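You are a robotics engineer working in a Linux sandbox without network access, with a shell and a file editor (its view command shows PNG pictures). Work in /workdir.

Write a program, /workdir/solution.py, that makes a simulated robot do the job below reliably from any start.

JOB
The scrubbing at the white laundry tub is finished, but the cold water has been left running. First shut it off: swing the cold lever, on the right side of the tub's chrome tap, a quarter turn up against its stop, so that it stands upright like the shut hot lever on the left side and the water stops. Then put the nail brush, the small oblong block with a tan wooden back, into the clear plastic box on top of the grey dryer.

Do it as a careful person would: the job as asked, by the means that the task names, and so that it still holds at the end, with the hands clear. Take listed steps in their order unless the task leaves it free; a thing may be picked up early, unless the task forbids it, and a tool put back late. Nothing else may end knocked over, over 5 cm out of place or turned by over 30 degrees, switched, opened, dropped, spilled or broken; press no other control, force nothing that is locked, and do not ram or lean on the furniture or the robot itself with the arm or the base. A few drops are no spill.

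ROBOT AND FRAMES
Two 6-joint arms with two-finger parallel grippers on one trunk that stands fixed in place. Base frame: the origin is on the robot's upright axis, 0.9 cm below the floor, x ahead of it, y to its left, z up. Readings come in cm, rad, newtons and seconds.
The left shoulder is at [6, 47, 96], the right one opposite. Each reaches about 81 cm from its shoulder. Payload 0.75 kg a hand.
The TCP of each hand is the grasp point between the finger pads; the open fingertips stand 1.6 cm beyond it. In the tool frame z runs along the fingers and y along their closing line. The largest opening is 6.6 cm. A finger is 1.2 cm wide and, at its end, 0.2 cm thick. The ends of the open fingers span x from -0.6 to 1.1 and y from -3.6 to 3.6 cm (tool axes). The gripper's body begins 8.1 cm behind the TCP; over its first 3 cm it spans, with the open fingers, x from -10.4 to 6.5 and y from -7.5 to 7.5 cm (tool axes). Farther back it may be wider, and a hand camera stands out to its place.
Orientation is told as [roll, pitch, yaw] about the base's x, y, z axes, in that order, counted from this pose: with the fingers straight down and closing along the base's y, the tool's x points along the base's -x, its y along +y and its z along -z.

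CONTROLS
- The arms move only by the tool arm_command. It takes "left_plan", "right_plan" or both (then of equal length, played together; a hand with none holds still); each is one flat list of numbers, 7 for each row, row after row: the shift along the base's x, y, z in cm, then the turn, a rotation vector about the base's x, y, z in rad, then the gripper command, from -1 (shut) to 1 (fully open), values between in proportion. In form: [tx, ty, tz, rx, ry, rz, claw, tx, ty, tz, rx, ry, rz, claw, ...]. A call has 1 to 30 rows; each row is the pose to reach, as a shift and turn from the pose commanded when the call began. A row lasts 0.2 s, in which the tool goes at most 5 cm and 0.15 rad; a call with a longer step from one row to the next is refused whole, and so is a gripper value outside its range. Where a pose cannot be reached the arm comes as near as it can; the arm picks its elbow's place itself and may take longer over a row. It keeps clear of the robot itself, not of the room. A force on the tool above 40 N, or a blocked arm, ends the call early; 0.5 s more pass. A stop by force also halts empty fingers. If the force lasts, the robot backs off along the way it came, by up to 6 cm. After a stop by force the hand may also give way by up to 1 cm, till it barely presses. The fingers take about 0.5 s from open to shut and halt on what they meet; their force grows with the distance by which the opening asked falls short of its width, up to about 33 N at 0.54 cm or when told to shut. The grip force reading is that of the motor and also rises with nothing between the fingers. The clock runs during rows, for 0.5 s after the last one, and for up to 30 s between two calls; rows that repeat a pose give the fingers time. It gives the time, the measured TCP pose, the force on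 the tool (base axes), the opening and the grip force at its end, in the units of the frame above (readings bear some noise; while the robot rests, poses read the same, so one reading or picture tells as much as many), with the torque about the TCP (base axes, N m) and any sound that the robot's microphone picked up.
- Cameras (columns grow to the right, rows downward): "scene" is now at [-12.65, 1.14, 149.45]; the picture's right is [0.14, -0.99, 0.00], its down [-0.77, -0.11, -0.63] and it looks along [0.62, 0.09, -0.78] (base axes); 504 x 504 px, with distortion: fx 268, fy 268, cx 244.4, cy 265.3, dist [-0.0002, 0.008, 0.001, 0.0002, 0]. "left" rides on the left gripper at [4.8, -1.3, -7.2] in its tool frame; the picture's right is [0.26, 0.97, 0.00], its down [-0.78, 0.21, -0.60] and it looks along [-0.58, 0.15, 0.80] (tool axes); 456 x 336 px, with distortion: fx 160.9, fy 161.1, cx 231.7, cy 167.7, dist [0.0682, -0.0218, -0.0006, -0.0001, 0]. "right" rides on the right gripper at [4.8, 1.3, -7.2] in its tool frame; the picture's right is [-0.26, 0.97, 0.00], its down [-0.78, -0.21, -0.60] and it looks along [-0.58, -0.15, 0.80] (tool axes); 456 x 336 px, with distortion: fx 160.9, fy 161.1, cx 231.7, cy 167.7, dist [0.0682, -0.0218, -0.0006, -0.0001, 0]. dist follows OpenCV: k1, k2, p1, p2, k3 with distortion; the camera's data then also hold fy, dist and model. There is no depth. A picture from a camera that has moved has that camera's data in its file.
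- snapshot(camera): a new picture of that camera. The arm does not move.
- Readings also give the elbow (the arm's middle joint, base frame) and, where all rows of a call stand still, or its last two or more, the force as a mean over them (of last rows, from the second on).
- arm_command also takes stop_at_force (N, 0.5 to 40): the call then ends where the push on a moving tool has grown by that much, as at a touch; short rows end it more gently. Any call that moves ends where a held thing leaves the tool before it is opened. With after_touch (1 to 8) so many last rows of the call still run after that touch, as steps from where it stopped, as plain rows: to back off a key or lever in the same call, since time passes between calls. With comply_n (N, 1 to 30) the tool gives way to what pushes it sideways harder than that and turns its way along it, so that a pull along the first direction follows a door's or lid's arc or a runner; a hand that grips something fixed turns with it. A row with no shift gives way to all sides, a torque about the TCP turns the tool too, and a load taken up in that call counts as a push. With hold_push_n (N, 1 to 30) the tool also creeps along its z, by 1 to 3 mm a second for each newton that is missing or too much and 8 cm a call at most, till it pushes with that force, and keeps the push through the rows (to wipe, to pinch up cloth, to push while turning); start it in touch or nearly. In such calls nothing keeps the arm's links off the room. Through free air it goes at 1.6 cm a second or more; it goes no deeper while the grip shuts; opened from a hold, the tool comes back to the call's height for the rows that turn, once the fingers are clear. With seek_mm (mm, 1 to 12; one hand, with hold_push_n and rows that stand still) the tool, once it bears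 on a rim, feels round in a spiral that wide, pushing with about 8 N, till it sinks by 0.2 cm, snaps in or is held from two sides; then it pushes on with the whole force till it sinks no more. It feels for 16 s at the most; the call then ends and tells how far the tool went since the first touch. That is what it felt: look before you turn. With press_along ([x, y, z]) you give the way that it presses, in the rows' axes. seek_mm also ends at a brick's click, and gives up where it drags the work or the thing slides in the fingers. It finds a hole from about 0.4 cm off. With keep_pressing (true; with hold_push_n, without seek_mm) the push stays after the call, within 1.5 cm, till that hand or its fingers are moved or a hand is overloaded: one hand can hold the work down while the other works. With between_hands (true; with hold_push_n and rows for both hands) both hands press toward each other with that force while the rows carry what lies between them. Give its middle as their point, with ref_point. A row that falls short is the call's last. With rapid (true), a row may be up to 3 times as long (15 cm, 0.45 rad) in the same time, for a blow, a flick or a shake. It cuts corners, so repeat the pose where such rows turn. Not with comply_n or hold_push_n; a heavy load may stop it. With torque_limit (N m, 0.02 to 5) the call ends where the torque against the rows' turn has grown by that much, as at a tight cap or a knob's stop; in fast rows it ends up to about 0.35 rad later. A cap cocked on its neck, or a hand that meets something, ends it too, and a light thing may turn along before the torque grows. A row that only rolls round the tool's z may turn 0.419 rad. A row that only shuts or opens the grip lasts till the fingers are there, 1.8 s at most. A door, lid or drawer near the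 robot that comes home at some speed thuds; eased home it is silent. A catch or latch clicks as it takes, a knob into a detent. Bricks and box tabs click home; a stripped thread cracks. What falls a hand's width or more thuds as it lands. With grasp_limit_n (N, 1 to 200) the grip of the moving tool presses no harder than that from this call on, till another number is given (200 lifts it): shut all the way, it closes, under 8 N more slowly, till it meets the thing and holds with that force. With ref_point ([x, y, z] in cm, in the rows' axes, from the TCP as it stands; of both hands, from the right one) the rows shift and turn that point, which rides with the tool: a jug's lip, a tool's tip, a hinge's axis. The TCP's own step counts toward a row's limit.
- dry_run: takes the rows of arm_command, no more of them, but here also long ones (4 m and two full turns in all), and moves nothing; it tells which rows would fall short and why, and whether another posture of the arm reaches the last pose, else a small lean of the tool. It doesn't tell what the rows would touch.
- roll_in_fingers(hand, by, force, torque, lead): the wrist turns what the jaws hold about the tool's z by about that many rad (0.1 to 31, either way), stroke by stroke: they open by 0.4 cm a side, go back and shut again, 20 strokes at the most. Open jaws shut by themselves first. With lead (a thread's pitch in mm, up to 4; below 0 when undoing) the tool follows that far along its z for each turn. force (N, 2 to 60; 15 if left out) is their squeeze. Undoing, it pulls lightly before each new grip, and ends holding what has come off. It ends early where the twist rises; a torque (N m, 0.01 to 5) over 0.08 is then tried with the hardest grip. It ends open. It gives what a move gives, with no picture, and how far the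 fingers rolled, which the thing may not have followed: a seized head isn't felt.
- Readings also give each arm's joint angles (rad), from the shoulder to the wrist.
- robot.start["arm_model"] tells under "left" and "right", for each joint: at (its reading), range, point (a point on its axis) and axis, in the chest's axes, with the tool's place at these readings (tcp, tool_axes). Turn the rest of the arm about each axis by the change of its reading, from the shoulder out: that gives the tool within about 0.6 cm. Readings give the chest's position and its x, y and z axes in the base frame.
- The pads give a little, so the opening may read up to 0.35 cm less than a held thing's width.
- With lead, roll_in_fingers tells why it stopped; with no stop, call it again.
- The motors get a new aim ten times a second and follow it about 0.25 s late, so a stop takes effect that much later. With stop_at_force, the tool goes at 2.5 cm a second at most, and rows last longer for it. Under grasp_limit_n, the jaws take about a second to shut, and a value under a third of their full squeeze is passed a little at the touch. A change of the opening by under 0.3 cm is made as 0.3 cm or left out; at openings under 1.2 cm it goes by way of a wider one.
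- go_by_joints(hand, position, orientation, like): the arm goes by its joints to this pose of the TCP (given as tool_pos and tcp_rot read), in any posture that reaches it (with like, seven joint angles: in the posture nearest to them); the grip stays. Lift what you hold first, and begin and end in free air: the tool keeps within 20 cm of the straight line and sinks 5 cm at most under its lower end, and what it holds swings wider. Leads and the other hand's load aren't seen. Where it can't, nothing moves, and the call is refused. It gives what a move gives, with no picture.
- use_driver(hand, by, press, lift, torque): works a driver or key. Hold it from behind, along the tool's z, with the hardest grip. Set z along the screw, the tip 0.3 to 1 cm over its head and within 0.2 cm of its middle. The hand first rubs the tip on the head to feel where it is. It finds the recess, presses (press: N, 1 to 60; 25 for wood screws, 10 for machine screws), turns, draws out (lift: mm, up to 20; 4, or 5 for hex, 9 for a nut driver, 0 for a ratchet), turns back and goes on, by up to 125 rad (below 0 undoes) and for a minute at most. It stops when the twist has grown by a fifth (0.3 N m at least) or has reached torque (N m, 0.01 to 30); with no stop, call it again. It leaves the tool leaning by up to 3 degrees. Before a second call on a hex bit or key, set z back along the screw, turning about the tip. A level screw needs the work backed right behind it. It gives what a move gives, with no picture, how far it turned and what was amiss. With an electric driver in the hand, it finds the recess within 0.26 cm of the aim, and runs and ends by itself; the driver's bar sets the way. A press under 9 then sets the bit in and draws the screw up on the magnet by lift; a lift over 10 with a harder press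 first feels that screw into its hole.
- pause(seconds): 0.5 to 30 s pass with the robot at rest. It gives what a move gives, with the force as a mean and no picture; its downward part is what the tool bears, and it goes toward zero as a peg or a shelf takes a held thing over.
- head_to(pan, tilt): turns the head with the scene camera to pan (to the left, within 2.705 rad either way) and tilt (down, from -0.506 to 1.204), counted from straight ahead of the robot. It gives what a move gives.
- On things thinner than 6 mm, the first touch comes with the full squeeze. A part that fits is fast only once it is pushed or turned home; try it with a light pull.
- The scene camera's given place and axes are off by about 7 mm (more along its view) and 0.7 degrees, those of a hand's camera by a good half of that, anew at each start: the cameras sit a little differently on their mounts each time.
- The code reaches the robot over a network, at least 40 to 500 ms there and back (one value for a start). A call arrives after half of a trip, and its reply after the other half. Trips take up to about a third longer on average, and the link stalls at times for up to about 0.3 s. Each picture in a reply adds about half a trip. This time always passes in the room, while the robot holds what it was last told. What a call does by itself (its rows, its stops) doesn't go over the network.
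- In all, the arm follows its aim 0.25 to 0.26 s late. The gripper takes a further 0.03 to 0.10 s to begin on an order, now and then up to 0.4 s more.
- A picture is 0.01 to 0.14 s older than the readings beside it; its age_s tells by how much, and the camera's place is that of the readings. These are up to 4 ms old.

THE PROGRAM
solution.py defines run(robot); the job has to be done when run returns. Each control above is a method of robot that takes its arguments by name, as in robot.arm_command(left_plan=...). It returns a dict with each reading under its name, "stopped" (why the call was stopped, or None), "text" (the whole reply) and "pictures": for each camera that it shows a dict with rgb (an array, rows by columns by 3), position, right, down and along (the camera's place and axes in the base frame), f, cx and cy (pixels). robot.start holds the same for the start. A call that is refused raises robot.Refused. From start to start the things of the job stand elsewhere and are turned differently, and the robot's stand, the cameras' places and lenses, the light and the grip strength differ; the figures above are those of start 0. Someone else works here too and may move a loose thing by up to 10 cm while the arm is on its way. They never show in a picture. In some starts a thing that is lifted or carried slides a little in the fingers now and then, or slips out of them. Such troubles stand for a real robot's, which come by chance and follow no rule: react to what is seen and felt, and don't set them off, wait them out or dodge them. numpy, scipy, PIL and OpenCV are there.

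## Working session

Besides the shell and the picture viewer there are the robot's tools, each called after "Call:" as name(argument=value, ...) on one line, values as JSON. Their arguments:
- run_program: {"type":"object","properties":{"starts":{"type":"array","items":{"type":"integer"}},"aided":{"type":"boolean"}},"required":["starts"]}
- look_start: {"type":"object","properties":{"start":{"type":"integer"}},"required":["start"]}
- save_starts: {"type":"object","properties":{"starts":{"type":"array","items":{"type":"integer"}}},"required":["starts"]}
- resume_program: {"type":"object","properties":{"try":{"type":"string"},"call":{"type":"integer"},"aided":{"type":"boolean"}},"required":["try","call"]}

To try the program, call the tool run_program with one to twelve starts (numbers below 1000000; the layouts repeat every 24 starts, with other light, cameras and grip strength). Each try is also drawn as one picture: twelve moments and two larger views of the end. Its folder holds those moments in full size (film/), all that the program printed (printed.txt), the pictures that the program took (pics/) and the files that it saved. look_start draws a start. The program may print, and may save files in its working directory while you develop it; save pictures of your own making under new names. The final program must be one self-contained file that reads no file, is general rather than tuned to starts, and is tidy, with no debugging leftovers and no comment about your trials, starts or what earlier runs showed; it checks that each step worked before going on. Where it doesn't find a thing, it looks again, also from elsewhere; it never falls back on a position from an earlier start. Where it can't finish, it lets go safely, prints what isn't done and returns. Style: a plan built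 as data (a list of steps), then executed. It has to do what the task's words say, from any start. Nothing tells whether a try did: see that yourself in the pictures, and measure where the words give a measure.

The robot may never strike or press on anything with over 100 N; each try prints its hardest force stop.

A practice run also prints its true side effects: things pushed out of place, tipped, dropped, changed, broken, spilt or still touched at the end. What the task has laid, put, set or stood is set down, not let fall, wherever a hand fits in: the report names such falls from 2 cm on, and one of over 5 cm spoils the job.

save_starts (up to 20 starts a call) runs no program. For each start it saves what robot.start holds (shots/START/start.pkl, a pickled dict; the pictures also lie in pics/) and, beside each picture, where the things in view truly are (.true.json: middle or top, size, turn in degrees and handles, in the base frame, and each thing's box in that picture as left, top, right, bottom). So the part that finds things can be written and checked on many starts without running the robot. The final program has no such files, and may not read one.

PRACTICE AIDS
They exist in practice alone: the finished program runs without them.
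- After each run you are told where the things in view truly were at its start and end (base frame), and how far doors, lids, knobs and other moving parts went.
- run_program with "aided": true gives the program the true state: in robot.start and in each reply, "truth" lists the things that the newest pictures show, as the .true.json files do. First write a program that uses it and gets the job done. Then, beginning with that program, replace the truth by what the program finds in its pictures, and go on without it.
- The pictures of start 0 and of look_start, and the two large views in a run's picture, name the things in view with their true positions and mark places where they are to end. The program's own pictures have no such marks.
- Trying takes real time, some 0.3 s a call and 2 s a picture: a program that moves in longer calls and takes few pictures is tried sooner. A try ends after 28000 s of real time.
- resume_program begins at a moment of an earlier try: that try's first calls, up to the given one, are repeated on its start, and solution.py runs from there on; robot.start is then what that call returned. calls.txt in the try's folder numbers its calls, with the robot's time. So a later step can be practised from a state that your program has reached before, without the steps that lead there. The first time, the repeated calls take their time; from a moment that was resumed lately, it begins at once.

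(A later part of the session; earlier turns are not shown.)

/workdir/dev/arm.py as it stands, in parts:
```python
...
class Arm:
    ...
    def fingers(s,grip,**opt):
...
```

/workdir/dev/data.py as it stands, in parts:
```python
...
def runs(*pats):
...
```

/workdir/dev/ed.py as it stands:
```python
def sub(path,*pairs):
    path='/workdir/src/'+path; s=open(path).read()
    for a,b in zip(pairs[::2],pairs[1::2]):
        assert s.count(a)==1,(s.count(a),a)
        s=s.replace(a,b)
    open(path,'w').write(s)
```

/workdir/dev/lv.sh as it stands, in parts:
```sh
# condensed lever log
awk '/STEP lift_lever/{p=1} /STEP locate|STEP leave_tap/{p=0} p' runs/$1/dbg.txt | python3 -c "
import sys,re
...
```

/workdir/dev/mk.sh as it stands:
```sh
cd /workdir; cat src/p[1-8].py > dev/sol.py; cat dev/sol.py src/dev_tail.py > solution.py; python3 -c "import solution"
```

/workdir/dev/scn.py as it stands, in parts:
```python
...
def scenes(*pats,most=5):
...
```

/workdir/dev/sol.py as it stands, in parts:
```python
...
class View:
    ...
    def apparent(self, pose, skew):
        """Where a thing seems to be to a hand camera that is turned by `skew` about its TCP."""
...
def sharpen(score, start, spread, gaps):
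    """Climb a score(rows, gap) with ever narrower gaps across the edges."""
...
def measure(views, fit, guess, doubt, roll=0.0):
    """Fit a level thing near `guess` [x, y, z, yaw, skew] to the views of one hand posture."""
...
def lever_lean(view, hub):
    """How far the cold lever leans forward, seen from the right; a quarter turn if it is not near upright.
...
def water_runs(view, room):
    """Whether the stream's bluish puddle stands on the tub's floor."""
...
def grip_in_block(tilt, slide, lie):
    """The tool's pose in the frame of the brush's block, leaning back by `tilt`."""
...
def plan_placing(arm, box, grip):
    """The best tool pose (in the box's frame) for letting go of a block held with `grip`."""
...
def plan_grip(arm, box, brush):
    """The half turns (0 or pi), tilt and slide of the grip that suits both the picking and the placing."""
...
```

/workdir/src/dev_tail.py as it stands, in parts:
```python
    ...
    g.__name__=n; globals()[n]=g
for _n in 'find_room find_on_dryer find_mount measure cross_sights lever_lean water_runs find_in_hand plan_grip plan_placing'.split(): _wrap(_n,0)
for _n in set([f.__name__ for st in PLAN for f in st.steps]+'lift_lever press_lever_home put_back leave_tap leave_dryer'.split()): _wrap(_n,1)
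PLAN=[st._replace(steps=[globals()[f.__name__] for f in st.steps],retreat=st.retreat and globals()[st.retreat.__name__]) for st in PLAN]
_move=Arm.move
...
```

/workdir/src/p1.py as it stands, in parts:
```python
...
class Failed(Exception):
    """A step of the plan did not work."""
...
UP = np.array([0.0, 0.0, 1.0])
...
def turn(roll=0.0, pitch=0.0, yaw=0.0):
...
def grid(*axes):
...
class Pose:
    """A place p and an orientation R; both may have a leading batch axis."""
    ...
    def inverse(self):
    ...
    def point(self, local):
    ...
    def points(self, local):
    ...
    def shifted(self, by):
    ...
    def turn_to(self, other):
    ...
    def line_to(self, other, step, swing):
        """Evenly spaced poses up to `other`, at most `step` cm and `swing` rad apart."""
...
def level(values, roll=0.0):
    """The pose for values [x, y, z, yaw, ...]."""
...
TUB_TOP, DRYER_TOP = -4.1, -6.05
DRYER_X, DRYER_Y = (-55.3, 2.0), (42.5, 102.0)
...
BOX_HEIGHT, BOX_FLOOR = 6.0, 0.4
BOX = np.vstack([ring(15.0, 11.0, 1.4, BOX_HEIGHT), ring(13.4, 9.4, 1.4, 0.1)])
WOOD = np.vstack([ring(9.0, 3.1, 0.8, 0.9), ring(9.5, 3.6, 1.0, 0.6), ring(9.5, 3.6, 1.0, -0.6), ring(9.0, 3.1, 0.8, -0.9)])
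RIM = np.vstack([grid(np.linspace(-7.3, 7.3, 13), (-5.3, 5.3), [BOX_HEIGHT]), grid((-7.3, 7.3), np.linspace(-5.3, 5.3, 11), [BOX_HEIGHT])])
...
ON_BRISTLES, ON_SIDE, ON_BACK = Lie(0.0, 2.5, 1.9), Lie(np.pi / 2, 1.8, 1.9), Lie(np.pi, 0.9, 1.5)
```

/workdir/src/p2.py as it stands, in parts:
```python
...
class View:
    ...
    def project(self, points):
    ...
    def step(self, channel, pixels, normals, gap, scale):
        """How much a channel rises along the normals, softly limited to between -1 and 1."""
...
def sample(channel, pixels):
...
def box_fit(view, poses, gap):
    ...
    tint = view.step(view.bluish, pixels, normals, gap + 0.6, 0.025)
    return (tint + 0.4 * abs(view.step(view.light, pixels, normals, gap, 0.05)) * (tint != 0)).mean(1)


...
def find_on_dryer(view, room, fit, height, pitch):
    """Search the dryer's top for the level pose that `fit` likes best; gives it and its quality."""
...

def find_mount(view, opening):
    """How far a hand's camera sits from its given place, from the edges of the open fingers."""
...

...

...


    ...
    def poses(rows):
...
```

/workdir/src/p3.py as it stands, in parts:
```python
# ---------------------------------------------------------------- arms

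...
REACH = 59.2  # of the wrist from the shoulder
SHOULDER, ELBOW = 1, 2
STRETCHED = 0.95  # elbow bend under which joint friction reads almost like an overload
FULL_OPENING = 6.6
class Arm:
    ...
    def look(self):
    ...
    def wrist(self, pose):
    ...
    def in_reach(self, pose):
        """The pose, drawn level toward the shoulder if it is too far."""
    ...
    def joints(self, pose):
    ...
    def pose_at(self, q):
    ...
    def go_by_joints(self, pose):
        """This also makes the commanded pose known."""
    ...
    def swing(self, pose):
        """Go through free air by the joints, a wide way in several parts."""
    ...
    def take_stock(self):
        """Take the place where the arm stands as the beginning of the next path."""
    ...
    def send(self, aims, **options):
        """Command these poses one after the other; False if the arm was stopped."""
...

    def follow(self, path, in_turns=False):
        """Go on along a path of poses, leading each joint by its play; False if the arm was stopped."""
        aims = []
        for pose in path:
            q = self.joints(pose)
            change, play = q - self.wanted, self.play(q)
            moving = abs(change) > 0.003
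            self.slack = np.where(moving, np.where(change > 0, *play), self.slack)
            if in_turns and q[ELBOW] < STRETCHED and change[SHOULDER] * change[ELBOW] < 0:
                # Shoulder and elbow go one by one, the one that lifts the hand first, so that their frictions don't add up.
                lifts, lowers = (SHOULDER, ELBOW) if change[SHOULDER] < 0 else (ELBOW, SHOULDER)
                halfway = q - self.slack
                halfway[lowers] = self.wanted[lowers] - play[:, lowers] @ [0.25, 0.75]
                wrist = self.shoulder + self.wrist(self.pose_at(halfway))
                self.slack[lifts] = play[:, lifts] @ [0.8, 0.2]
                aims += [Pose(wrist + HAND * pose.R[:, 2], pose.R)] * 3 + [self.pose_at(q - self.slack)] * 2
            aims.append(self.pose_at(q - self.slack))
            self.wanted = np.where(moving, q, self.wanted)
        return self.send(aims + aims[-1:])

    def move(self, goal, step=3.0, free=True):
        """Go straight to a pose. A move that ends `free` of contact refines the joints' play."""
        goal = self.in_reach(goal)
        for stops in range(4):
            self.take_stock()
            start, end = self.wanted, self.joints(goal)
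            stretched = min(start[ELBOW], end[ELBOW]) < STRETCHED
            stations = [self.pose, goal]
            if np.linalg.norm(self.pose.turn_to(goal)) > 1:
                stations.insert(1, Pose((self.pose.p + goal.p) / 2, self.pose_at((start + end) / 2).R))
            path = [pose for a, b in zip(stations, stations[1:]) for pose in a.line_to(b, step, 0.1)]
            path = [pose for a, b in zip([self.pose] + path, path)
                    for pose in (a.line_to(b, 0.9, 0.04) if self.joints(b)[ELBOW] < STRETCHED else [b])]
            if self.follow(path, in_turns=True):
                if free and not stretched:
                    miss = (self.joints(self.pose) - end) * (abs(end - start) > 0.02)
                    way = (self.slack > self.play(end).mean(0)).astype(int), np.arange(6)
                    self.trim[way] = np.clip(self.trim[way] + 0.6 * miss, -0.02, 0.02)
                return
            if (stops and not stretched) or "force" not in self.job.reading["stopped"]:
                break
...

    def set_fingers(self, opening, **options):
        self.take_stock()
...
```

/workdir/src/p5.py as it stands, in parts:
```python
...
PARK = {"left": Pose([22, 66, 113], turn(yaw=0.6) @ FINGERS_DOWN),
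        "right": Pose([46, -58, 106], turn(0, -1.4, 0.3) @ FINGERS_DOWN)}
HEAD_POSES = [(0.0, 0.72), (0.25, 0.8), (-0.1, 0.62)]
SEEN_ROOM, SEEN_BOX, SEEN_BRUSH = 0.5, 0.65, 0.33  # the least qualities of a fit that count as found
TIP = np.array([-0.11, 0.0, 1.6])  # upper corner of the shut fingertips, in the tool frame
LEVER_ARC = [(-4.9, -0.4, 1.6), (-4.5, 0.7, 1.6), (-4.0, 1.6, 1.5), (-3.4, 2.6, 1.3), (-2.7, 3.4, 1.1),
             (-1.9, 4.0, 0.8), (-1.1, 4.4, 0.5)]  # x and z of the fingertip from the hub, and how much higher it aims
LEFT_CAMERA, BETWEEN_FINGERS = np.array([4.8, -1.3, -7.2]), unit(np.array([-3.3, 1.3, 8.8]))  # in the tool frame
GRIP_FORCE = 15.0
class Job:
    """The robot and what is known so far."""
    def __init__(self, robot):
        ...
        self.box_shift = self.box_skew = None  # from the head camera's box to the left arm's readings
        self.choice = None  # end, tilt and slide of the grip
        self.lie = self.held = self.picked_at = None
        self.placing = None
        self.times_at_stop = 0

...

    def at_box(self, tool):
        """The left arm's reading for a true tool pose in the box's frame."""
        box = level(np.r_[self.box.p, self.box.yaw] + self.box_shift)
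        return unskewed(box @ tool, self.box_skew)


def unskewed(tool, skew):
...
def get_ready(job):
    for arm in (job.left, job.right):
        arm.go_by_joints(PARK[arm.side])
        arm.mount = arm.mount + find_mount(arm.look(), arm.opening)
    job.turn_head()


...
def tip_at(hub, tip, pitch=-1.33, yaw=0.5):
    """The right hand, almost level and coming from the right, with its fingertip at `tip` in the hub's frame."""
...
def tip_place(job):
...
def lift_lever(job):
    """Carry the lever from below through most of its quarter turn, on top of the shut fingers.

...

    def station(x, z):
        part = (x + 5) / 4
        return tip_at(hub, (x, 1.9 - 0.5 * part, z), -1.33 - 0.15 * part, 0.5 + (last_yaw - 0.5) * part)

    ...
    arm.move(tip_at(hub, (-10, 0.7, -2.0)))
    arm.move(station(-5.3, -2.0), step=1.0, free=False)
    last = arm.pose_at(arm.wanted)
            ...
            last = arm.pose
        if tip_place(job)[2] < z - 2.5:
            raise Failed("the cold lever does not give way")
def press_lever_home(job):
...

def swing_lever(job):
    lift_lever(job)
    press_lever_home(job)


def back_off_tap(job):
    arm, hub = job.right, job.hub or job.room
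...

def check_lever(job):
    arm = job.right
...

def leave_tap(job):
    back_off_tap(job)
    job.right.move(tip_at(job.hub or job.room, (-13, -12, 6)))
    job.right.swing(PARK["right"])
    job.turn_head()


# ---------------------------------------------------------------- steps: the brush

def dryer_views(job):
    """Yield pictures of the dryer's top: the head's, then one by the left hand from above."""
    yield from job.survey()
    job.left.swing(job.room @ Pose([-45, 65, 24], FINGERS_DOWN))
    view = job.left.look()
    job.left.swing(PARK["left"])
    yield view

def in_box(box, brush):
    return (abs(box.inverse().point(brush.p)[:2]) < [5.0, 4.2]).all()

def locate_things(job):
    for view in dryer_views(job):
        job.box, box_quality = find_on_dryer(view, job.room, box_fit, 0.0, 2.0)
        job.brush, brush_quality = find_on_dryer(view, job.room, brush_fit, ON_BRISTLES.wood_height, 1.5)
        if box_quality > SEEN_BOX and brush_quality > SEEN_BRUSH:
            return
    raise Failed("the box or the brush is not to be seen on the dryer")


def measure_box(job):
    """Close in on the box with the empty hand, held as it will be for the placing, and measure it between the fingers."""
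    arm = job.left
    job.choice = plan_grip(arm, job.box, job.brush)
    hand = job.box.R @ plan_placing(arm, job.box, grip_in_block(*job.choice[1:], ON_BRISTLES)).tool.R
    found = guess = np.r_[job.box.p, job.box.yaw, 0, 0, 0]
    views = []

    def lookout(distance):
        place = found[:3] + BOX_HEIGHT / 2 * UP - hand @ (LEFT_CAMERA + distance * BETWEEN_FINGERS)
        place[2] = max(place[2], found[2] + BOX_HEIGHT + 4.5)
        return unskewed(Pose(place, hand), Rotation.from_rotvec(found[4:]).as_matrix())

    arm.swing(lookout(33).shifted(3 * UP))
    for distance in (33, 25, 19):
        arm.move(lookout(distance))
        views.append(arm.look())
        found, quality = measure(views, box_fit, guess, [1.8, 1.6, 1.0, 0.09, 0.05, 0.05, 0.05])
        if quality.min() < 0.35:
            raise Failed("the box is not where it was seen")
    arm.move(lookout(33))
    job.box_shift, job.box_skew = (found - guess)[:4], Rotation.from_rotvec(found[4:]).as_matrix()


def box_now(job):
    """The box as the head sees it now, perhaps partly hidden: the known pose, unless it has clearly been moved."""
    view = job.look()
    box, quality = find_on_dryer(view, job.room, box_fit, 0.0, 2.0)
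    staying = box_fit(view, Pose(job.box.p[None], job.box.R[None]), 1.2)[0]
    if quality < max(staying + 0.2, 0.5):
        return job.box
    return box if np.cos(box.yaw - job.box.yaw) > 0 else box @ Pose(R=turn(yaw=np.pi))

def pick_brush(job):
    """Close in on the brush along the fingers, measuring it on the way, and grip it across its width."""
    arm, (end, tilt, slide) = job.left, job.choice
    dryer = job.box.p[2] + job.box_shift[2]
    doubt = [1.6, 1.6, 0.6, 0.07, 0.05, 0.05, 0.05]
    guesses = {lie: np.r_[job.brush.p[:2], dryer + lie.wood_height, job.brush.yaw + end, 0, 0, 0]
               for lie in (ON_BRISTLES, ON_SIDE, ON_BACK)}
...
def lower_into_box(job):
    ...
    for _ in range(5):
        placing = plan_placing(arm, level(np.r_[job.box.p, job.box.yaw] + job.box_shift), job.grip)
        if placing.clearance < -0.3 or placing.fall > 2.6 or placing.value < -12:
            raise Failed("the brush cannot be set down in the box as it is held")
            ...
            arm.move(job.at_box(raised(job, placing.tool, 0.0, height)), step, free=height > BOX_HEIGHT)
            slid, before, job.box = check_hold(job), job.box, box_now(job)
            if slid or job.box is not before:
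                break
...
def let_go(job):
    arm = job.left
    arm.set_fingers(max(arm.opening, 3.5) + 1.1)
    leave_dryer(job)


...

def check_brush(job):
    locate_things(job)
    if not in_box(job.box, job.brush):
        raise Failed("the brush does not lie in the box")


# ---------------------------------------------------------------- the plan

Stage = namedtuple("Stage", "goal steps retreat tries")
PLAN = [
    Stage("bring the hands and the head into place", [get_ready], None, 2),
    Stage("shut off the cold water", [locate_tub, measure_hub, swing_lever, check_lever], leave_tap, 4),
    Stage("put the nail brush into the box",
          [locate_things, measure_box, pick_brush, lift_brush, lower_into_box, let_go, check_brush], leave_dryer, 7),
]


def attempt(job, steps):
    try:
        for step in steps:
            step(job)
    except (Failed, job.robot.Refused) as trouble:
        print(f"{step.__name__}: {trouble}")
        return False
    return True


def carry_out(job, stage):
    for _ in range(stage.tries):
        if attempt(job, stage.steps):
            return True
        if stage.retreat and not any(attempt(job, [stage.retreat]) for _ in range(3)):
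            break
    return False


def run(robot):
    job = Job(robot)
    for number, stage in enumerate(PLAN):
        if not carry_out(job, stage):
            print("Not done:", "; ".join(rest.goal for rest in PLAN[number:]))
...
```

View /workdir/dev/z.png

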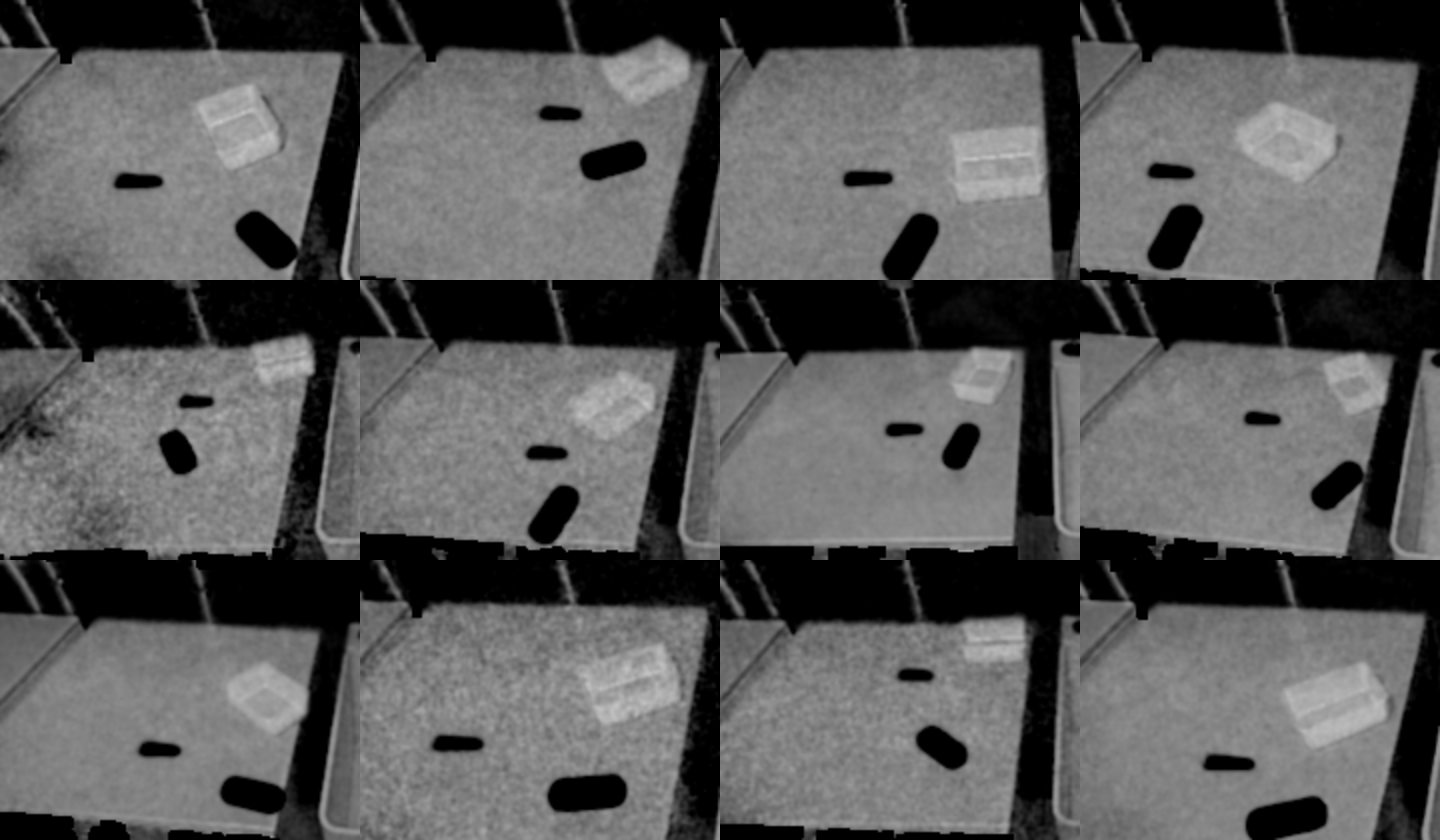

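```bash
cd /workdir/dev && python3 - <<'E'
from ed import sub
sub('p2.py','''    return (tint + 0.4 * abs(view.step(view.light, pixels, normals, gap, 0.05)) * (tint != 0)).mean(1)''',
'''    return (tint + 0.4 * abs(view.step(view.light, pixels, normals, gap, 0.05)) * np.clip(3 * tint, 0, 1)).mean(1)''',
'''def find_mount(''','''def find_box(view, room):
    """The box is a little bluer than the dryer, so all that is less blue is first taken out of the view."""
    top = room.points(grid(np.arange(*DRYER_X), np.arange(*DRYER_Y), [DRYER_TOP]))
    view.bluish = np.maximum(view.bluish, np.nanmedian(sample(view.bluish, view.project(top))) - 0.004)
    return find_on_dryer(view, room, box_fit, 0.0, 2.0)


def find_brush(view, room):
    return find_on_dryer(view, room, brush_fit, ON_BRISTLES.wood_height, 1.5)


def find_mount(''')
sub('p5.py','job.box, box_quality = find_on_dryer(view, job.room, box_fit, 0.0, 2.0)','job.box, box_quality = find_box(view, job.room)',
'find_on_dryer(view, job.room, brush_fit, ON_BRISTLES.wood_height, 1.5)','find_brush(view, job.room)',
'    box, quality = find_on_dryer(view, job.room, box_fit, 0.0, 2.0)','    box, quality = find_box(view, job.room)')
E
sh mk.sh; cat > z.py <<'E'
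from scn import *
S=scenes('011_start*')+scenes('015_start*',most=7)
def f(k):
    name,i,l,v,room=S[k]
    t=l['truth']['food tub']; bx,q=find_box(v,room)
    return name,'%s %.2f(%.1f,%.1f,%d)'%(l['tag'][:3],q,*(bx.p-t['centre'])[:2],round((np.degrees(bx.yaw)-t['yaw'])%180-90))
with mp.Pool() as P: R=P.map(f,range(len(S)))
for n in dict(R): print(n[:3],n[-2:],*[b for a,b in R if a==n])
E
time python3 z.py
```

```text
011 24 sta 0.62(1.1,0.4,-7) roo 1.02(1.7,0.6,-1) lif 0.29(-27.6,-6.9,43) ove 0.88(1.8,0.7,-1) don 1.03(1.7,0.6,0)
011 25 sta 0.40(-42.2,-0.4,-48) roo 0.67(0.8,-0.1,-2) don 0.67(1.1,-0.2,-2)
011 26 sta 0.92(0.8,1.6,-1) roo 0.95(0.5,1.6,-1) lif 0.94(0.3,1.6,-6) ove 0.75(0.6,1.2,0) don 0.95(-0.0,1.7,0)
011 27 sta 0.43(0.2,-0.1,-5) roo 0.99(0.3,0.2,-1) lif 1.02(0.2,0.2,-2) ove 0.77(0.1,0.3,0) don 0.96(0.2,0.2,1)
011 28 sta 0.36(-38.6,-2.7,75) roo 0.72(-2.5,-0.6,1) lif 0.68(-2.1,-0.7,0) ove 0.68(-1.5,-1.3,-8) don 0.73(-2.3,-0.4,1)
011 29 sta 0.53(3.0,1.3,3) roo 0.99(3.0,0.6,-4) lif 1.06(3.4,0.5,3) ove 0.82(2.9,0.9,1) don 1.02(2.9,0.5,-5)
011 30 sta 0.57(-36.2,-6.1,17) roo 0.89(-1.8,-1.7,0) don 0.92(-1.7,-1.7,0)
011 31 sta 0.31(1.3,39.8,-63) roo 1.01(0.9,0.2,-3) lif 0.79(0.7,-0.1,-2) ove 0.66(1.1,-0.1,-4) don 0.94(0.2,-0.1,-2)
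011 32 sta 0.47(1.2,-0.5,-2) roo 0.98(0.4,-0.4,2) lif 0.47(-21.1,-1.4,-48) ove 0.80(0.9,-0.5,-1) don 0.98(0.9,-0.5,-1)
011 33 sta 0.72(-1.2,-0.0,1) roo 0.99(-0.7,0.1,1) lif 0.70(-1.0,-0.2,4) ove 0.77(-0.4,-0.1,0) don 0.93(-0.9,-0.4,1)
011 34 sta 0.57(-39.6,-0.6,-7) roo 0.76(2.0,0.9,-2) lif 0.72(1.8,1.1,-1) ove 0.62(2.7,1.2,-6) don 0.80(2.1,0.6,-2)
011 35 sta 0.69(1.6,1.5,-1) roo 1.03(2.1,1.5,-1) lif 0.87(1.9,1.5,-1) ove 0.86(2.2,1.6,-2) don 1.03(2.2,1.5,-2)
015 26 loc 0.98(0.8,1.6,0) loc 0.97(0.7,1.6,0) low 0.75(0.8,1.6,0) low 0.76(0.8,1.7,-3) loc 0.97(0.7,1.9,-1)
015 28 loc 0.68(-2.3,-1.0,1) loc 0.77(-2.4,-1.0,-1) low 0.58(-2.2,-0.3,2) low 0.61(-1.1,-0.0,9) loc 0.69(-2.5,-0.5,1)
015 30 loc 0.89(-1.5,-1.7,2) low 0.59(-0.2,-0.9,3) loc 0.58(-0.3,-1.1,5) low 0.58(-0.2,-0.8,3) low 0.56(-0.2,-1.1,1) loc 0.56(0.0,-1.2,4)
015 34 loc 0.81(1.9,0.9,1) loc 0.72(1.8,0.7,-2) loc 0.77(1.9,0.9,-1) loc 0.73(2.0,0.8,1) loc 0.72(2.1,0.8,-1) loc 0.77(1.9,0.9,1) loc 0.81(2.0,0.8,1)
real	0m59.423s
user	1m26.167s
sys	0m1.342s
```

```bash
cd /workdir/dev && python3 - <<'E'
from ed import sub
sub('p2.py','''def find_box(view, room):
    """The box is a little bluer than the dryer, so all that is less blue is first taken out of the view."""
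    top = room.points(grid(np.arange(*DRYER_X), np.arange(*DRYER_Y), [DRYER_TOP]))
    view.bluish = np.maximum(view.bluish, np.nanmedian(sample(view.bluish, view.project(top))) - 0.004)
    return find_on_dryer(view, room, box_fit, 0.0, 2.0)
''','''def filled_box_fit(view, poses, gap):
    inside = np.nan_to_num(sample(view.bluish, view.project(poses.points(BOX_INSIDE))))
    return (box_fit(view, poses, gap) + np.clip(inside / 0.02 - 0.3, 0, 1).mean(1)) / 2


def find_box(view, room):
    """The box is a little bluer than the dryer, so the view's tint is first reduced to what exceeds the dryer's."""
    top = room.points(grid(np.arange(*DRYER_X), np.arange(*DRYER_Y), [DRYER_TOP]))
    view.bluish = np.maximum(view.bluish - np.nanmedian(sample(view.bluish, view.project(top))), -0.004)
    return find_on_dryer(view, room, filled_box_fit, 0.0, 2.0)
''')
sub('p1.py','WOOD = np','BOX_INSIDE = grid(np.linspace(-6, 6, 5), np.linspace(-4, 4, 4), (1.0, 4.5))\nWOOD = np')
E
sh mk.sh; time python3 z.py
```

```text
011 24 sta 0.66(1.3,0.6,-8) roo 0.99(1.6,0.9,3) lif 0.28(-20.9,47.6,56) ove 0.83(1.9,1.1,2) don 0.80(1.7,0.6,-1)
011 25 sta 0.15(-26.1,14.5,-28) roo 0.72(1.0,-0.4,-2) don 0.73(1.1,-0.1,-2)
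011 26 sta 0.94(0.2,1.8,0) roo 0.94(-0.0,1.6,0) lif 0.96(-0.0,1.6,0) ove 0.83(0.6,1.3,-1) don 0.72(0.0,1.6,0)
011 27 sta 0.37(0.1,-0.1,1) roo 0.99(0.3,0.2,-1) lif 1.01(0.2,0.2,-1) ove 0.82(0.0,0.2,1) don 0.72(0.8,0.4,-3)
011 28 sta 0.24(-21.0,8.8,40) roo 0.78(-2.4,-0.6,1) lif 0.77(-1.9,-0.7,1) ove 0.78(-1.9,-0.7,-1) don 0.57(-2.3,-0.5,1)
011 29 sta 0.48(2.2,0.8,-5) roo 0.96(2.7,0.3,-1) lif 0.98(3.4,0.5,3) ove 0.83(2.3,0.3,-3) don 0.72(3.2,0.5,-5)
011 30 sta 0.62(-38.3,-4.3,-72) roo 0.80(-1.6,-1.6,0) don 0.84(-1.7,-1.6,0)
011 31 sta 0.25(-20.6,13.4,-76) roo 0.88(0.9,0.1,-3) lif 0.72(0.7,-0.2,-1) ove 0.55(0.7,-0.2,-2) don 0.69(0.9,0.4,-3)
011 32 sta 0.43(0.4,-0.4,-4) roo 0.96(0.3,-0.4,2) lif 0.25(-21.8,-1.4,-51) ove 0.80(0.7,-0.3,4) don 0.73(0.8,-0.3,-1)
011 33 sta 0.67(-1.3,-0.1,0) roo 0.96(-0.6,0.1,1) lif 0.58(-1.0,-0.3,6) ove 0.84(-0.4,-0.1,0) don 0.73(-0.3,-0.0,0)
011 34 sta 0.43(-37.5,-2.6,85) roo 0.83(2.2,1.0,-1) lif 0.77(2.0,1.0,0) ove 0.69(2.1,0.8,-1) don 0.62(2.1,0.8,1)
011 35 sta 0.73(1.6,1.8,-1) roo 1.01(2.0,1.6,-1) lif 0.69(2.0,1.6,-1) ove 0.88(1.8,1.2,-4) don 0.78(2.3,1.5,-3)
015 26 loc 0.96(0.7,1.8,0) loc 0.96(0.6,1.6,0) low 0.83(0.8,1.6,0) low 0.68(0.2,1.6,0) loc 0.80(0.1,1.7,0)
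015 28 loc 0.77(-2.2,-1.1,2) loc 0.83(-2.2,-0.8,0) low 0.68(-1.9,-0.4,4) low 0.56(-2.3,-0.5,3) loc 0.58(-2.5,-0.5,2)
015 30 loc 0.83(-1.5,-1.6,0) low 0.52(-0.7,-0.9,3) loc 0.60(-1.4,-0.8,5) low 0.52(-0.6,-1.1,0) low 0.38(-1.5,-1.3,5) loc 0.42(-1.4,-1.2,6)
015 34 loc 0.84(2.1,0.9,0) loc 0.80(1.9,0.7,-1) loc 0.83(2.0,0.9,-1) loc 0.79(2.0,0.8,1) loc 0.79(2.1,0.8,-1) loc 0.82(2.0,0.8,0) loc 0.87(2.1,0.9,0)
real	0m40.788s
user	1m13.890s
sys	0m0.758s
```

```bash
cd /workdir/dev && python3 - <<'E'
from ed import sub
sub('p2.py','''    top = room.points(grid(np.arange(*DRYER_X), np.arange(*DRYER_Y), [DRYER_TOP]))
    view.bluish = np.maximum(view.bluish - np.nanmedian(sample(view.bluish, view.project(top))), -0.004)
''','''    def terms(u, v):
        return np.stack([u ** 0, u, v, u * u, u * v, v * v], -1)

    pixels = view.project(room.points(grid(np.arange(*DRYER_X), np.arange(*DRYER_Y), [DRYER_TOP])))
    tint = sample(view.bluish, pixels)
    bare = abs(tint - np.nanmedian(tint)) < 0.022
    shading = np.linalg.lstsq(terms(*pixels[bare].T), tint[bare], rcond=None)[0]
    view.bluish = np.maximum(view.bluish - terms(*np.indices(view.light.shape)[::-1]) @ shading, -0.004)
''')
E
sh mk.sh; cat > z.py <<'E'
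from scn import *
S=scenes('011_start*')+scenes('015_start30',most=7)
def f(k):
    name,i,l,v,room=S[k]
    t=l['truth']['food tub']; bx,q=find_box(v,room)
    b2,q2=find_on_dryer(v,room,lambda v,P,g: filled_box_fit(v,P,g)-(np.linalg.norm(P.p[:,:2]-t['centre'][:2],axis=1)<17),0,2)
    return name,'%s %.2f%s/%.2f'%(l['tag'][:3],q,'X' if np.linalg.norm((bx.p-t['centre'])[:2])>4 else '',q2)
with mp.Pool() as P: R=P.map(f,range(len(S)))
for n in dict(R): print(n[:3],n[-2:],*[b for a,b in R if a==n])
E
time python3 z.py
```

```text
011 24 sta 0.67/0.26 roo 0.97/0.22 lif 0.19X/0.19 ove 0.85/0.21 don 0.78/0.24
011 25 sta 0.23X/0.23 roo 0.84/0.23 don 0.87/0.17
011 26 sta 0.89/0.14 roo 0.90/0.15 lif 0.95/0.16 ove 0.80/0.15 don 0.70/0.14
011 27 sta 0.37/0.26 roo 0.98/0.19 lif 1.00/0.18 ove 0.82/0.12 don 0.71/0.25
011 28 sta 0.24X/0.24 roo 0.68/0.27 lif 0.77/0.20 ove 0.77/0.23 don 0.55/0.25
011 29 sta 0.48/0.27 roo 0.93/0.22 lif 0.96/0.26 ove 0.81/0.19 don 0.72/0.33
011 30 sta 0.47X/0.47 roo 0.85/0.37 don 0.88/0.15
011 31 sta 0.24X/0.24 roo 0.90/0.17 lif 0.71/0.23 ove 0.52/0.16 don 0.71/0.16
011 32 sta 0.43/0.25 roo 0.91/0.11 lif 0.22X/0.22 ove 0.74/0.15 don 0.71/0.22
011 33 sta 0.65/0.35 roo 0.94/0.26 lif 0.58/0.20 ove 0.84/0.26 don 0.72/0.21
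011 34 sta 0.29X/0.29 roo 0.91/0.17 lif 0.82/0.19 ove 0.70/0.20 don 0.74/0.20
011 35 sta 0.73/0.23 roo 0.99/0.18 lif 0.68/0.22 ove 0.90/0.13 don 0.76/0.21
015 30 loc 0.87/0.28 low 0.55/0.20 loc 0.71/0.16 low 0.53/0.24 low 0.41/0.18 loc 0.56/0.29
real	1m8.506s
user	1m58.496s
sys	0m0.941s
```

```bash
cd /workdir && grep -n "held thing" runs/015_start34/dbg.txt | head -1; n=$(grep -n "held thing" runs/015_start34/dbg.txt | head -1 | cut -d: -f1); sed -n "$((n-6)),$((n+1))p" runs/015_start34/dbg.txt | cut -c1-150; tail -32 runs/015_start34/dbg.txt | cut -c1-150; cd dev; python3 -c "
from data import *
last=None
for l in runs('015_start34')[0][1]:
    t=l['truth'].get('nail brush')
    if t and t!=last: print(l['tag'],t['centre'],t['yaw'],t['tilt'],end='; '); last=t"
```

```text
383:   arm l 8 t 257.9 [38.27 22.99 96.52] F [2.1, -1.1, 0.5] op 1.08 STOP stopped in row 8 (left hand): the held thing left the tool; the commanded pose is now the 
   arm l 6 t 250.6 [38.65 23.13 87.85] F [1.6, -0.8, 6.2] op 6.58 
    err [-0.19 -0.27  0.18] reach 42.0
  snap 44 left
= measure [38.67 23.13 87.48  0.91  0.   -0.01  0.  ] [0.63 0.64 0.65 0.62]
   arm l 4 t 254.6 [38.57 23.2  87.5 ] F [0.1, 0.0, 2.9] op 3.53 
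STEP lift_brush
   arm l 8 t 257.9 [38.27 22.99 96.52] F [2.1, -1.1, 0.5] op 1.08 STOP stopped in row 8 (left hand): the held thing left the tool; the commanded pose 
FAIL lift_brush stopped in row 8 (left hand): the held thing left the tool; the commanded pose is now the measured one
   arm l 30 t 443.0 [67.77 18.76 99.05] F [1.2, -1.1, -8.6] op 3.34 
   arm l 6 t 444.9 [69.05 18.65 98.39] F [-13.3, 3.5, 0.7] op 3.34 
    err [-1.23  0.96 -0.51] reach 60.5
  snap 75 left
= find_in_hand <[1.04 0.74 1.45] [-90.   2. 179.]> 0.67
  snap 76 scene
= find_on_dryer <[73.23 16.96 85.46] [ 0.  0. 90.]> 0.93
   arm l 5 t 448.4 [ 68.22  18.61 100.85] F [0.8, -0.3, -7.6] op 3.34 
    err [-0.83 -0.04 -0.03] reach 59.9
= plan_placing -5.71 <[1.47 0.28 6.79] [179.  50.  28.]> 0.81 2.90
FAIL lower_into_box the brush cannot be set down in the box as it is held
STEP leave_dryer
STEP put_back
   arm l 7 t 450.5 [ 68.1   18.79 100.31] F [14.5, -4.7, 5.5] op 3.34 
    err [-0.12  0.18 -0.57] reach 59.3
   arm l 30 t 457.1 [64.55 18.93 99.95] F [7.4, -2.7, 5.3] op 3.34 
   arm l 30 t 463.8 [61.05 19.61 99.84] F [7.2, -1.7, 5.3] op 3.34 
   arm l 30 t 470.4 [57.85 19.88 99.33] F [8.5, -4.1, 3.8] op 3.34 
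   arm l 11 t 473.2 [38.3  22.92 97.78] F [14.3, -11.0, -1.0] op 3.34 
    err [-0.35 -0.31  0.02] reach 46.4
   arm l 11 t 476.1 [38.48 22.74 88.94] F [0.4, -2.3, 8.4] op 3.34 
    err [-0.17 -0.49  0.38] reach 42.9
   arm l 4 t 477.5 [38.49 22.81 88.75] F [-2.5, 1.2, 4.7] op 3.36 
   arm l 15 t 481.2 [38.52 23.02 88.82] F [-12.4, 7.5, -2.9] op 3.36 
   arm l 4 t 483.2 [38.6  22.97 88.84] F [6.6, -5.3, 1.7] op 4.46 
   arm l 8 t 485.4 [38.72 23.1  98.57] F [0.6, -1.6, -8.4] op 4.46 
    err [0.12 0.13 0.11] reach 46.7
   arm l 4 t 486.9 [ 38.65  22.77 106.81] F [-11.2, 9.0, -9.1] op 4.46 
    err [-0.13 -0.01  0.25] reach 51.4
   go_ l 0 t 488.6 [ 39.28  50.84 109.96] F [14.4, 0.5, 4.6] op 4.46 
   go_ l 0 t 490.2 [ 22.39  66.36 112.41] F [8.4, 8.9, 6.1] op 4.46 
   arm l 4 t 492.3 [ 22.32  66.4  112.37] F [0.3, -0.7, 1.4] op 6.58 
get_ready [38.8, 22.3, 86.8] 52.0 0; lift_brush [39.0, 22.1, 95.8] 51.0 0; locate_things [38.2, 22.8, 86.8] 53.0 0; lift_brush [38.2, 22.7, 95.9] 52.0 0; locate_things [38.4, 22.9, 86.8] 52.0 0; lift_brush [38.4, 22.9, 96.3] 51.0 0; locate_things [38.6, 23.1, 86.8] 53.0 0; locate_things [36.4, 22.5, 86.9] 93.0 90; lift_brush [36.7, 22.8, 96.2] 93.0 90; lift_brush [36.7, 22.9, 96.4] 93.0 90; locate_things [37.1, 24.1, 86.9] 92.0 90; lift_brush [38.0, 24.4, 96.1] 94.0 88; lift_brush [38.1, 24.4, 96.6] 94.0 88; locate_things [38.8, 23.6, 86.9] 93.0 90; lift_brush [39.0, 23.9, 96.0] 94.0 90; lift_brush [39.0, 24.0, 96.5] 94.0 90; lower_into_box [69.3, 18.6, 96.7] 125.0 87; 
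```

```bash
cd /workdir/dev && cat >> ed.py <<'E'
def span(path,a,b,new):
    path='/workdir/src/'+path; s=open(path).read(); assert s.count(a)==1,a
    i=s.index(a); j=s.index(b,i) if b else len(s); open(path,'w').write(s[:i]+new+s[j:])
E
cat > z.py <<'E'
from ed import *
span('p3.py','    def follow(','    def set_fingers','''    def follow(self, path, in_turns=False):
        """Go on along a path of poses, leading each joint by its play; False if the arm was stopped.

        With `in_turns`, the shoulder and elbow of a stretched arm are always strained the same way,
        so that their frictions don't add up to a false stop."""
        aims = []
        for pose in path:
            q = self.joints(pose)
            change, play = q - self.wanted, self.play(q)
            moving = abs(change) > 0.003
            slack = np.where(moving, np.where(change > 0, *play), self.slack)
            if in_turns and q[ELBOW] < STRETCHED and moving[LIFTING].any():
                shares = [0.9, 0.1] if change[LIFTING].sum() > 0 else [0.1, 0.9]
                slack[LIFTING] = np.where(moving, slack, shares @ play)[LIFTING]
                if abs(slack - self.slack)[SHOULDER] > 0.015:
                    aims += aims[-1:] + [self.pose_at(self.wanted - slack)] * 2
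            aims.append(self.pose_at(q - slack))
            self.wanted, self.slack = np.where(moving, q, self.wanted), slack
        return self.send(aims + aims[-1:])

    def stairs(self, start, goal):
        """A short way as small stairs, on which shoulder and elbow never go opposite ways. Each stair rises first."""
        for end in start.line_to(goal, 0.8, 0.04):
            corner = self.joints(end)
            corner[LIFTING] = np.minimum(corner, self.joints(start))[LIFTING]
            yield end.shifted(self.wrist(self.pose_at(corner)) - self.wrist(end))
            yield end
            start = end

    def way_to(self, goal, step):
        stations = [self.pose, goal]
        if np.linalg.norm(self.pose.turn_to(goal)) > 1:  # a wide turn goes round the way that the joints allow
            halfway = self.pose_at((self.joints(self.pose) + self.joints(goal)) / 2)
            stations.insert(1, Pose((self.pose.p + goal.p) / 2, halfway.R))
        line = [pose for a, b in zip(stations, stations[1:]) for pose in a.line_to(b, step, 0.1)]
        return [pose for a, b in zip([self.pose] + line, line)
                for pose in (self.stairs(a, b) if self.joints(b)[ELBOW] < STRETCHED else [b])]

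    def move(self, goal, step=3.0, free=True):
        """Go straight to a pose. A move that ends `free` of contact refines the joints' play."""
        goal = self.in_reach(goal)
        start, end = self.joints(self.pose), self.joints(goal)
        stretched = min(start[ELBOW], end[ELBOW]) < STRETCHED
        for _ in range(8 if stretched else 2):
            self.take_stock()
            if self.follow(self.way_to(goal, step), in_turns=True):
                if free and not stretched:
                    miss = (self.joints(self.pose) - end) * (abs(end - start) > 0.02)
                    way = (self.slack > self.play(end).mean(0)).astype(int), np.arange(6)
                    self.trim[way] = np.clip(self.trim[way] + 0.6 * miss, -0.02, 0.02)
                return
            if "force" not in self.job.reading["stopped"]:
                break
        raise Failed(self.job.reading["stopped"])

''')
sub('p3.py','SHOULDER, ELBOW = 1, 2\n','SHOULDER, ELBOW = LIFTING = [1, 2]\n')
span('p5.py','LEVER_ARC =','LEFT_CAMERA','''LEVER_ARC = [(-5.7, -0.5, 1.5), (-5.4, 0.3, 1.8), (-5.0, 1.2, 1.6), (-4.5, 2.1, 1.4), (-3.8, 3.1, 1.2), (-3.0, 3.9, 1.0),
             (-2.1, 4.5, 0.7), (-1.1, 4.8, 0.5)]  # x and z of the fingertip from the hub, and how much higher it aims
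''')
sub('p5.py','station(-5.3, -2.0)','station(-5.9, -2.0)','part = (x + 5) / 4','part = (x + 6) / 5','z - 2.5:','z - 3.0:',
'0.5, 0.65, 0.33','0.5, 0.45, 0.33',
'''    def at_box(self, tool):
        """The left arm's reading for a true tool pose in the box's frame."""
        box = level(np.r_[self.box.p, self.box.yaw] + self.box_shift)
        return unskewed(box @ tool, self.box_skew)
''','''    def measured(self, seen):
        """A level pose from the head camera, corrected by what the left hand has measured at the box."""
        return level(np.r_[seen.p, seen.yaw] + self.box_shift)

    def at_box(self, tool):
        """The left arm's reading for a true tool pose in the box's frame."""
        return unskewed(self.measured(self.box) @ tool, self.box_skew)
''',
'''def swing_lever(job):
    lift_lever(job)
    press_lever_home(job)


''','',
'''        self.placing = None
        self.times_at_stop = 0''','''        self.times_at_stop, self.lean = 0, np.pi / 2''')
span('p5.py','def check_lever','def leave_tap','''def look_at_lever(job):
    arm = job.right
    back_off_tap(job)
    arm.move(tip_at(job.hub, (-4, -14, 6.5)))
    arm.set_fingers(FULL_OPENING)
    view = arm.look()
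    job.lean = lever_lean(view, view.apparent(job.hub, job.hub_skew))


''')
span('p5.py','def leave_tap','# ------','''def leave_tap(job):
    back_off_tap(job)
    if tip_place(job)[0] > -14:
        job.right.move(tip_at(job.hub or job.room, (-14, -13, 6)))
    job.right.swing(PARK["right"])


def check_water(job):
    if job.times_at_stop < (1 if job.lean < np.radians(8) else 2):
        raise Failed("the cold lever does not stand upright against its stop")
    if water_runs(job.look(), job.room):
        raise Failed("the water still runs")


''')
span('p5.py','def in_box','def pick_brush','''def locate_things(job):
    for view in dryer_views(job):
        job.box, box_quality = find_box(view, job.room)
        job.brush, brush_quality = find_brush(view, job.room)
        if box_quality > SEEN_BOX and brush_quality > SEEN_BRUSH:
            return
    raise Failed("the box or the brush is not to be seen on the dryer")


def follow_box(job):
    """Look whether the box, perhaps partly hidden by the arm, has clearly been moved; if so, note its new place."""
    view, known = job.look(), job.box
    box, quality = find_box(view, job.room)
    if np.cos(box.yaw - known.yaw) < 0:
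        box = box @ Pose(R=turn(yaw=np.pi))
    staying = sharpen(lambda rows, gap: filled_box_fit(view, level(np.r_[known.p, known.yaw] + np.tanh(rows) * [1, 1, 0, 0.15]), gap),
                      np.zeros(4), np.ones(4), [1.2])[1]
    if quality > max(staying + 0.1, 0.35) and known.distance(box) < 13:
        job.box = box
    return job.box is box


def measure_box(job):
    """Close in on the box with the empty hand, held as it will be for the placing, and measure it between the fingers."""
    arm = job.left
    _, tilt, slide = plan_grip(arm, job.box, job.brush)
    hand = job.box.R @ plan_placing(arm, job.box, grip_in_block(tilt, slide, ON_BRISTLES)).tool.R
    found = guess = np.r_[job.box.p, job.box.yaw, 0, 0, 0]
    views = []

    def lookout(distance):
        place = found[:3] + BOX_HEIGHT / 2 * UP - hand @ (LEFT_CAMERA + distance * BETWEEN_FINGERS)
        place[2] = max(place[2], found[2] + BOX_HEIGHT + 4.5)
        return unskewed(Pose(place, hand), Rotation.from_rotvec(found[4:]).as_matrix())

    arm.swing(lookout(33).shifted(3 * UP))
    for distance in (33, 25, 19):
        arm.move(lookout(distance))
        views.append(arm.look())
        found, quality = measure(views, box_fit, guess, [1.8, 1.6, 1.0, 0.09, 0.05, 0.05, 0.05])
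        if quality.min() < 0.5:
            raise Failed("the box is not where it was seen")
    job.box_shift, job.box_skew = (found - guess)[:4], Rotation.from_rotvec(found[4:]).as_matrix()
    arm.move(lookout(33).shifted(3 * UP))
    arm.swing(PARK["left"])
    if follow_box(job):
        raise Failed("the box has been moved meanwhile")


''')
sub('p5.py','''    arm, (end, tilt, slide) = job.left, job.choice
    dryer = job.box.p[2] + job.box_shift[2]
''','''    arm, box, brush = job.left, job.measured(job.box), job.measured(job.brush)
    end, tilt, slide = plan_grip(arm, box, brush)
''','np.r_[job.brush.p[:2], dryer + lie.wood_height, job.brush.yaw + end','np.r_[brush.p[:2], box.p[2] + lie.wood_height, job.brush.yaw + end',
'''        self.choice = None  # end, tilt and slide of the grip
''','',
'level(np.r_[job.box.p, job.box.yaw] + job.box_shift), job.grip)','job.measured(job.box), job.grip)',
'placing.fall > 2.6 or placing.value < -12','placing.fall > 4.2 or placing.value < -16',
'''            slid, before, job.box = check_hold(job), job.box, box_now(job)
            if slid or job.box is not before:''','''            if any([check_hold(job), follow_box(job)]):''',
'''    arm.set_fingers(max(arm.opening, 3.5) + 1.1)
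    leave_dryer(job)
''','''    arm.set_fingers(max(arm.opening, 3.5) + 1.1)
''')
span('p5.py','def check_brush',None,'''def check_brush(job):
    locate_things(job)
    if (abs(job.box.inverse().point(job.brush.p)[:2]) > [6.3, 4.8]).any():
        raise Failed("the brush does not lie in the box")


# ---------------------------------------------------------------- the plan

Stage = namedtuple("Stage", "goal steps retreat check tries")
PLAN = [
    Stage("shut off the cold water",
          [get_ready, locate_tub, measure_hub, lift_lever, press_lever_home, look_at_lever], leave_tap, check_water, 4),
    Stage("put the nail brush into the box",
          [locate_things, measure_box, pick_brush, lift_brush, lower_into_box, let_go], leave_dryer, check_brush, 7),
]


def attempt(job, steps):
    try:
        for step in steps:
            step(job)
    except (Failed, job.robot.Refused) as trouble:
        print(f"{step.__name__}: {trouble}")
        return False
    return True


def carry_out(job, stage):
    """Do the steps, take the hand clear and check the result, till it holds."""
    for _ in range(stage.tries):
        attempt(job, stage.steps)
        if not any(attempt(job, [stage.retreat]) for _ in range(3)):
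            return False
        if attempt(job, [stage.check]):
            return True
    return False


def run(robot):
    job = Job(robot)
    for number, stage in enumerate(PLAN):
        if not carry_out(job, stage):
            print("Not done:", "; ".join(rest.goal for rest in PLAN[number:]))
            return
    print("Done: the cold water is off and the nail brush lies in the box.")
''')
sub('p5.py','''        arm.go_by_joints(PARK[arm.side])
''','''        arm.go_by_joints(PARK[arm.side])
        arm.set_fingers(FULL_OPENING)
''')
sub('dev_tail.py',"find_room find_on_dryer find_mount","find_room find_box find_brush follow_box find_mount","'lift_lever press_lever_home put_back leave_tap leave_dryer'","'put_back leave_tap leave_dryer check_water check_brush'",
"retreat=st.retreat and globals()[st.retreat.__name__])","retreat=globals()[st.retreat.__name__],check=globals()[st.check.__name__])")
E
python3 z.py && sh mk.sh; sed -i 's/STEP locate|STEP leave_tap/STEP leave_tap/' lv.sh
```

```text
(no output)
```

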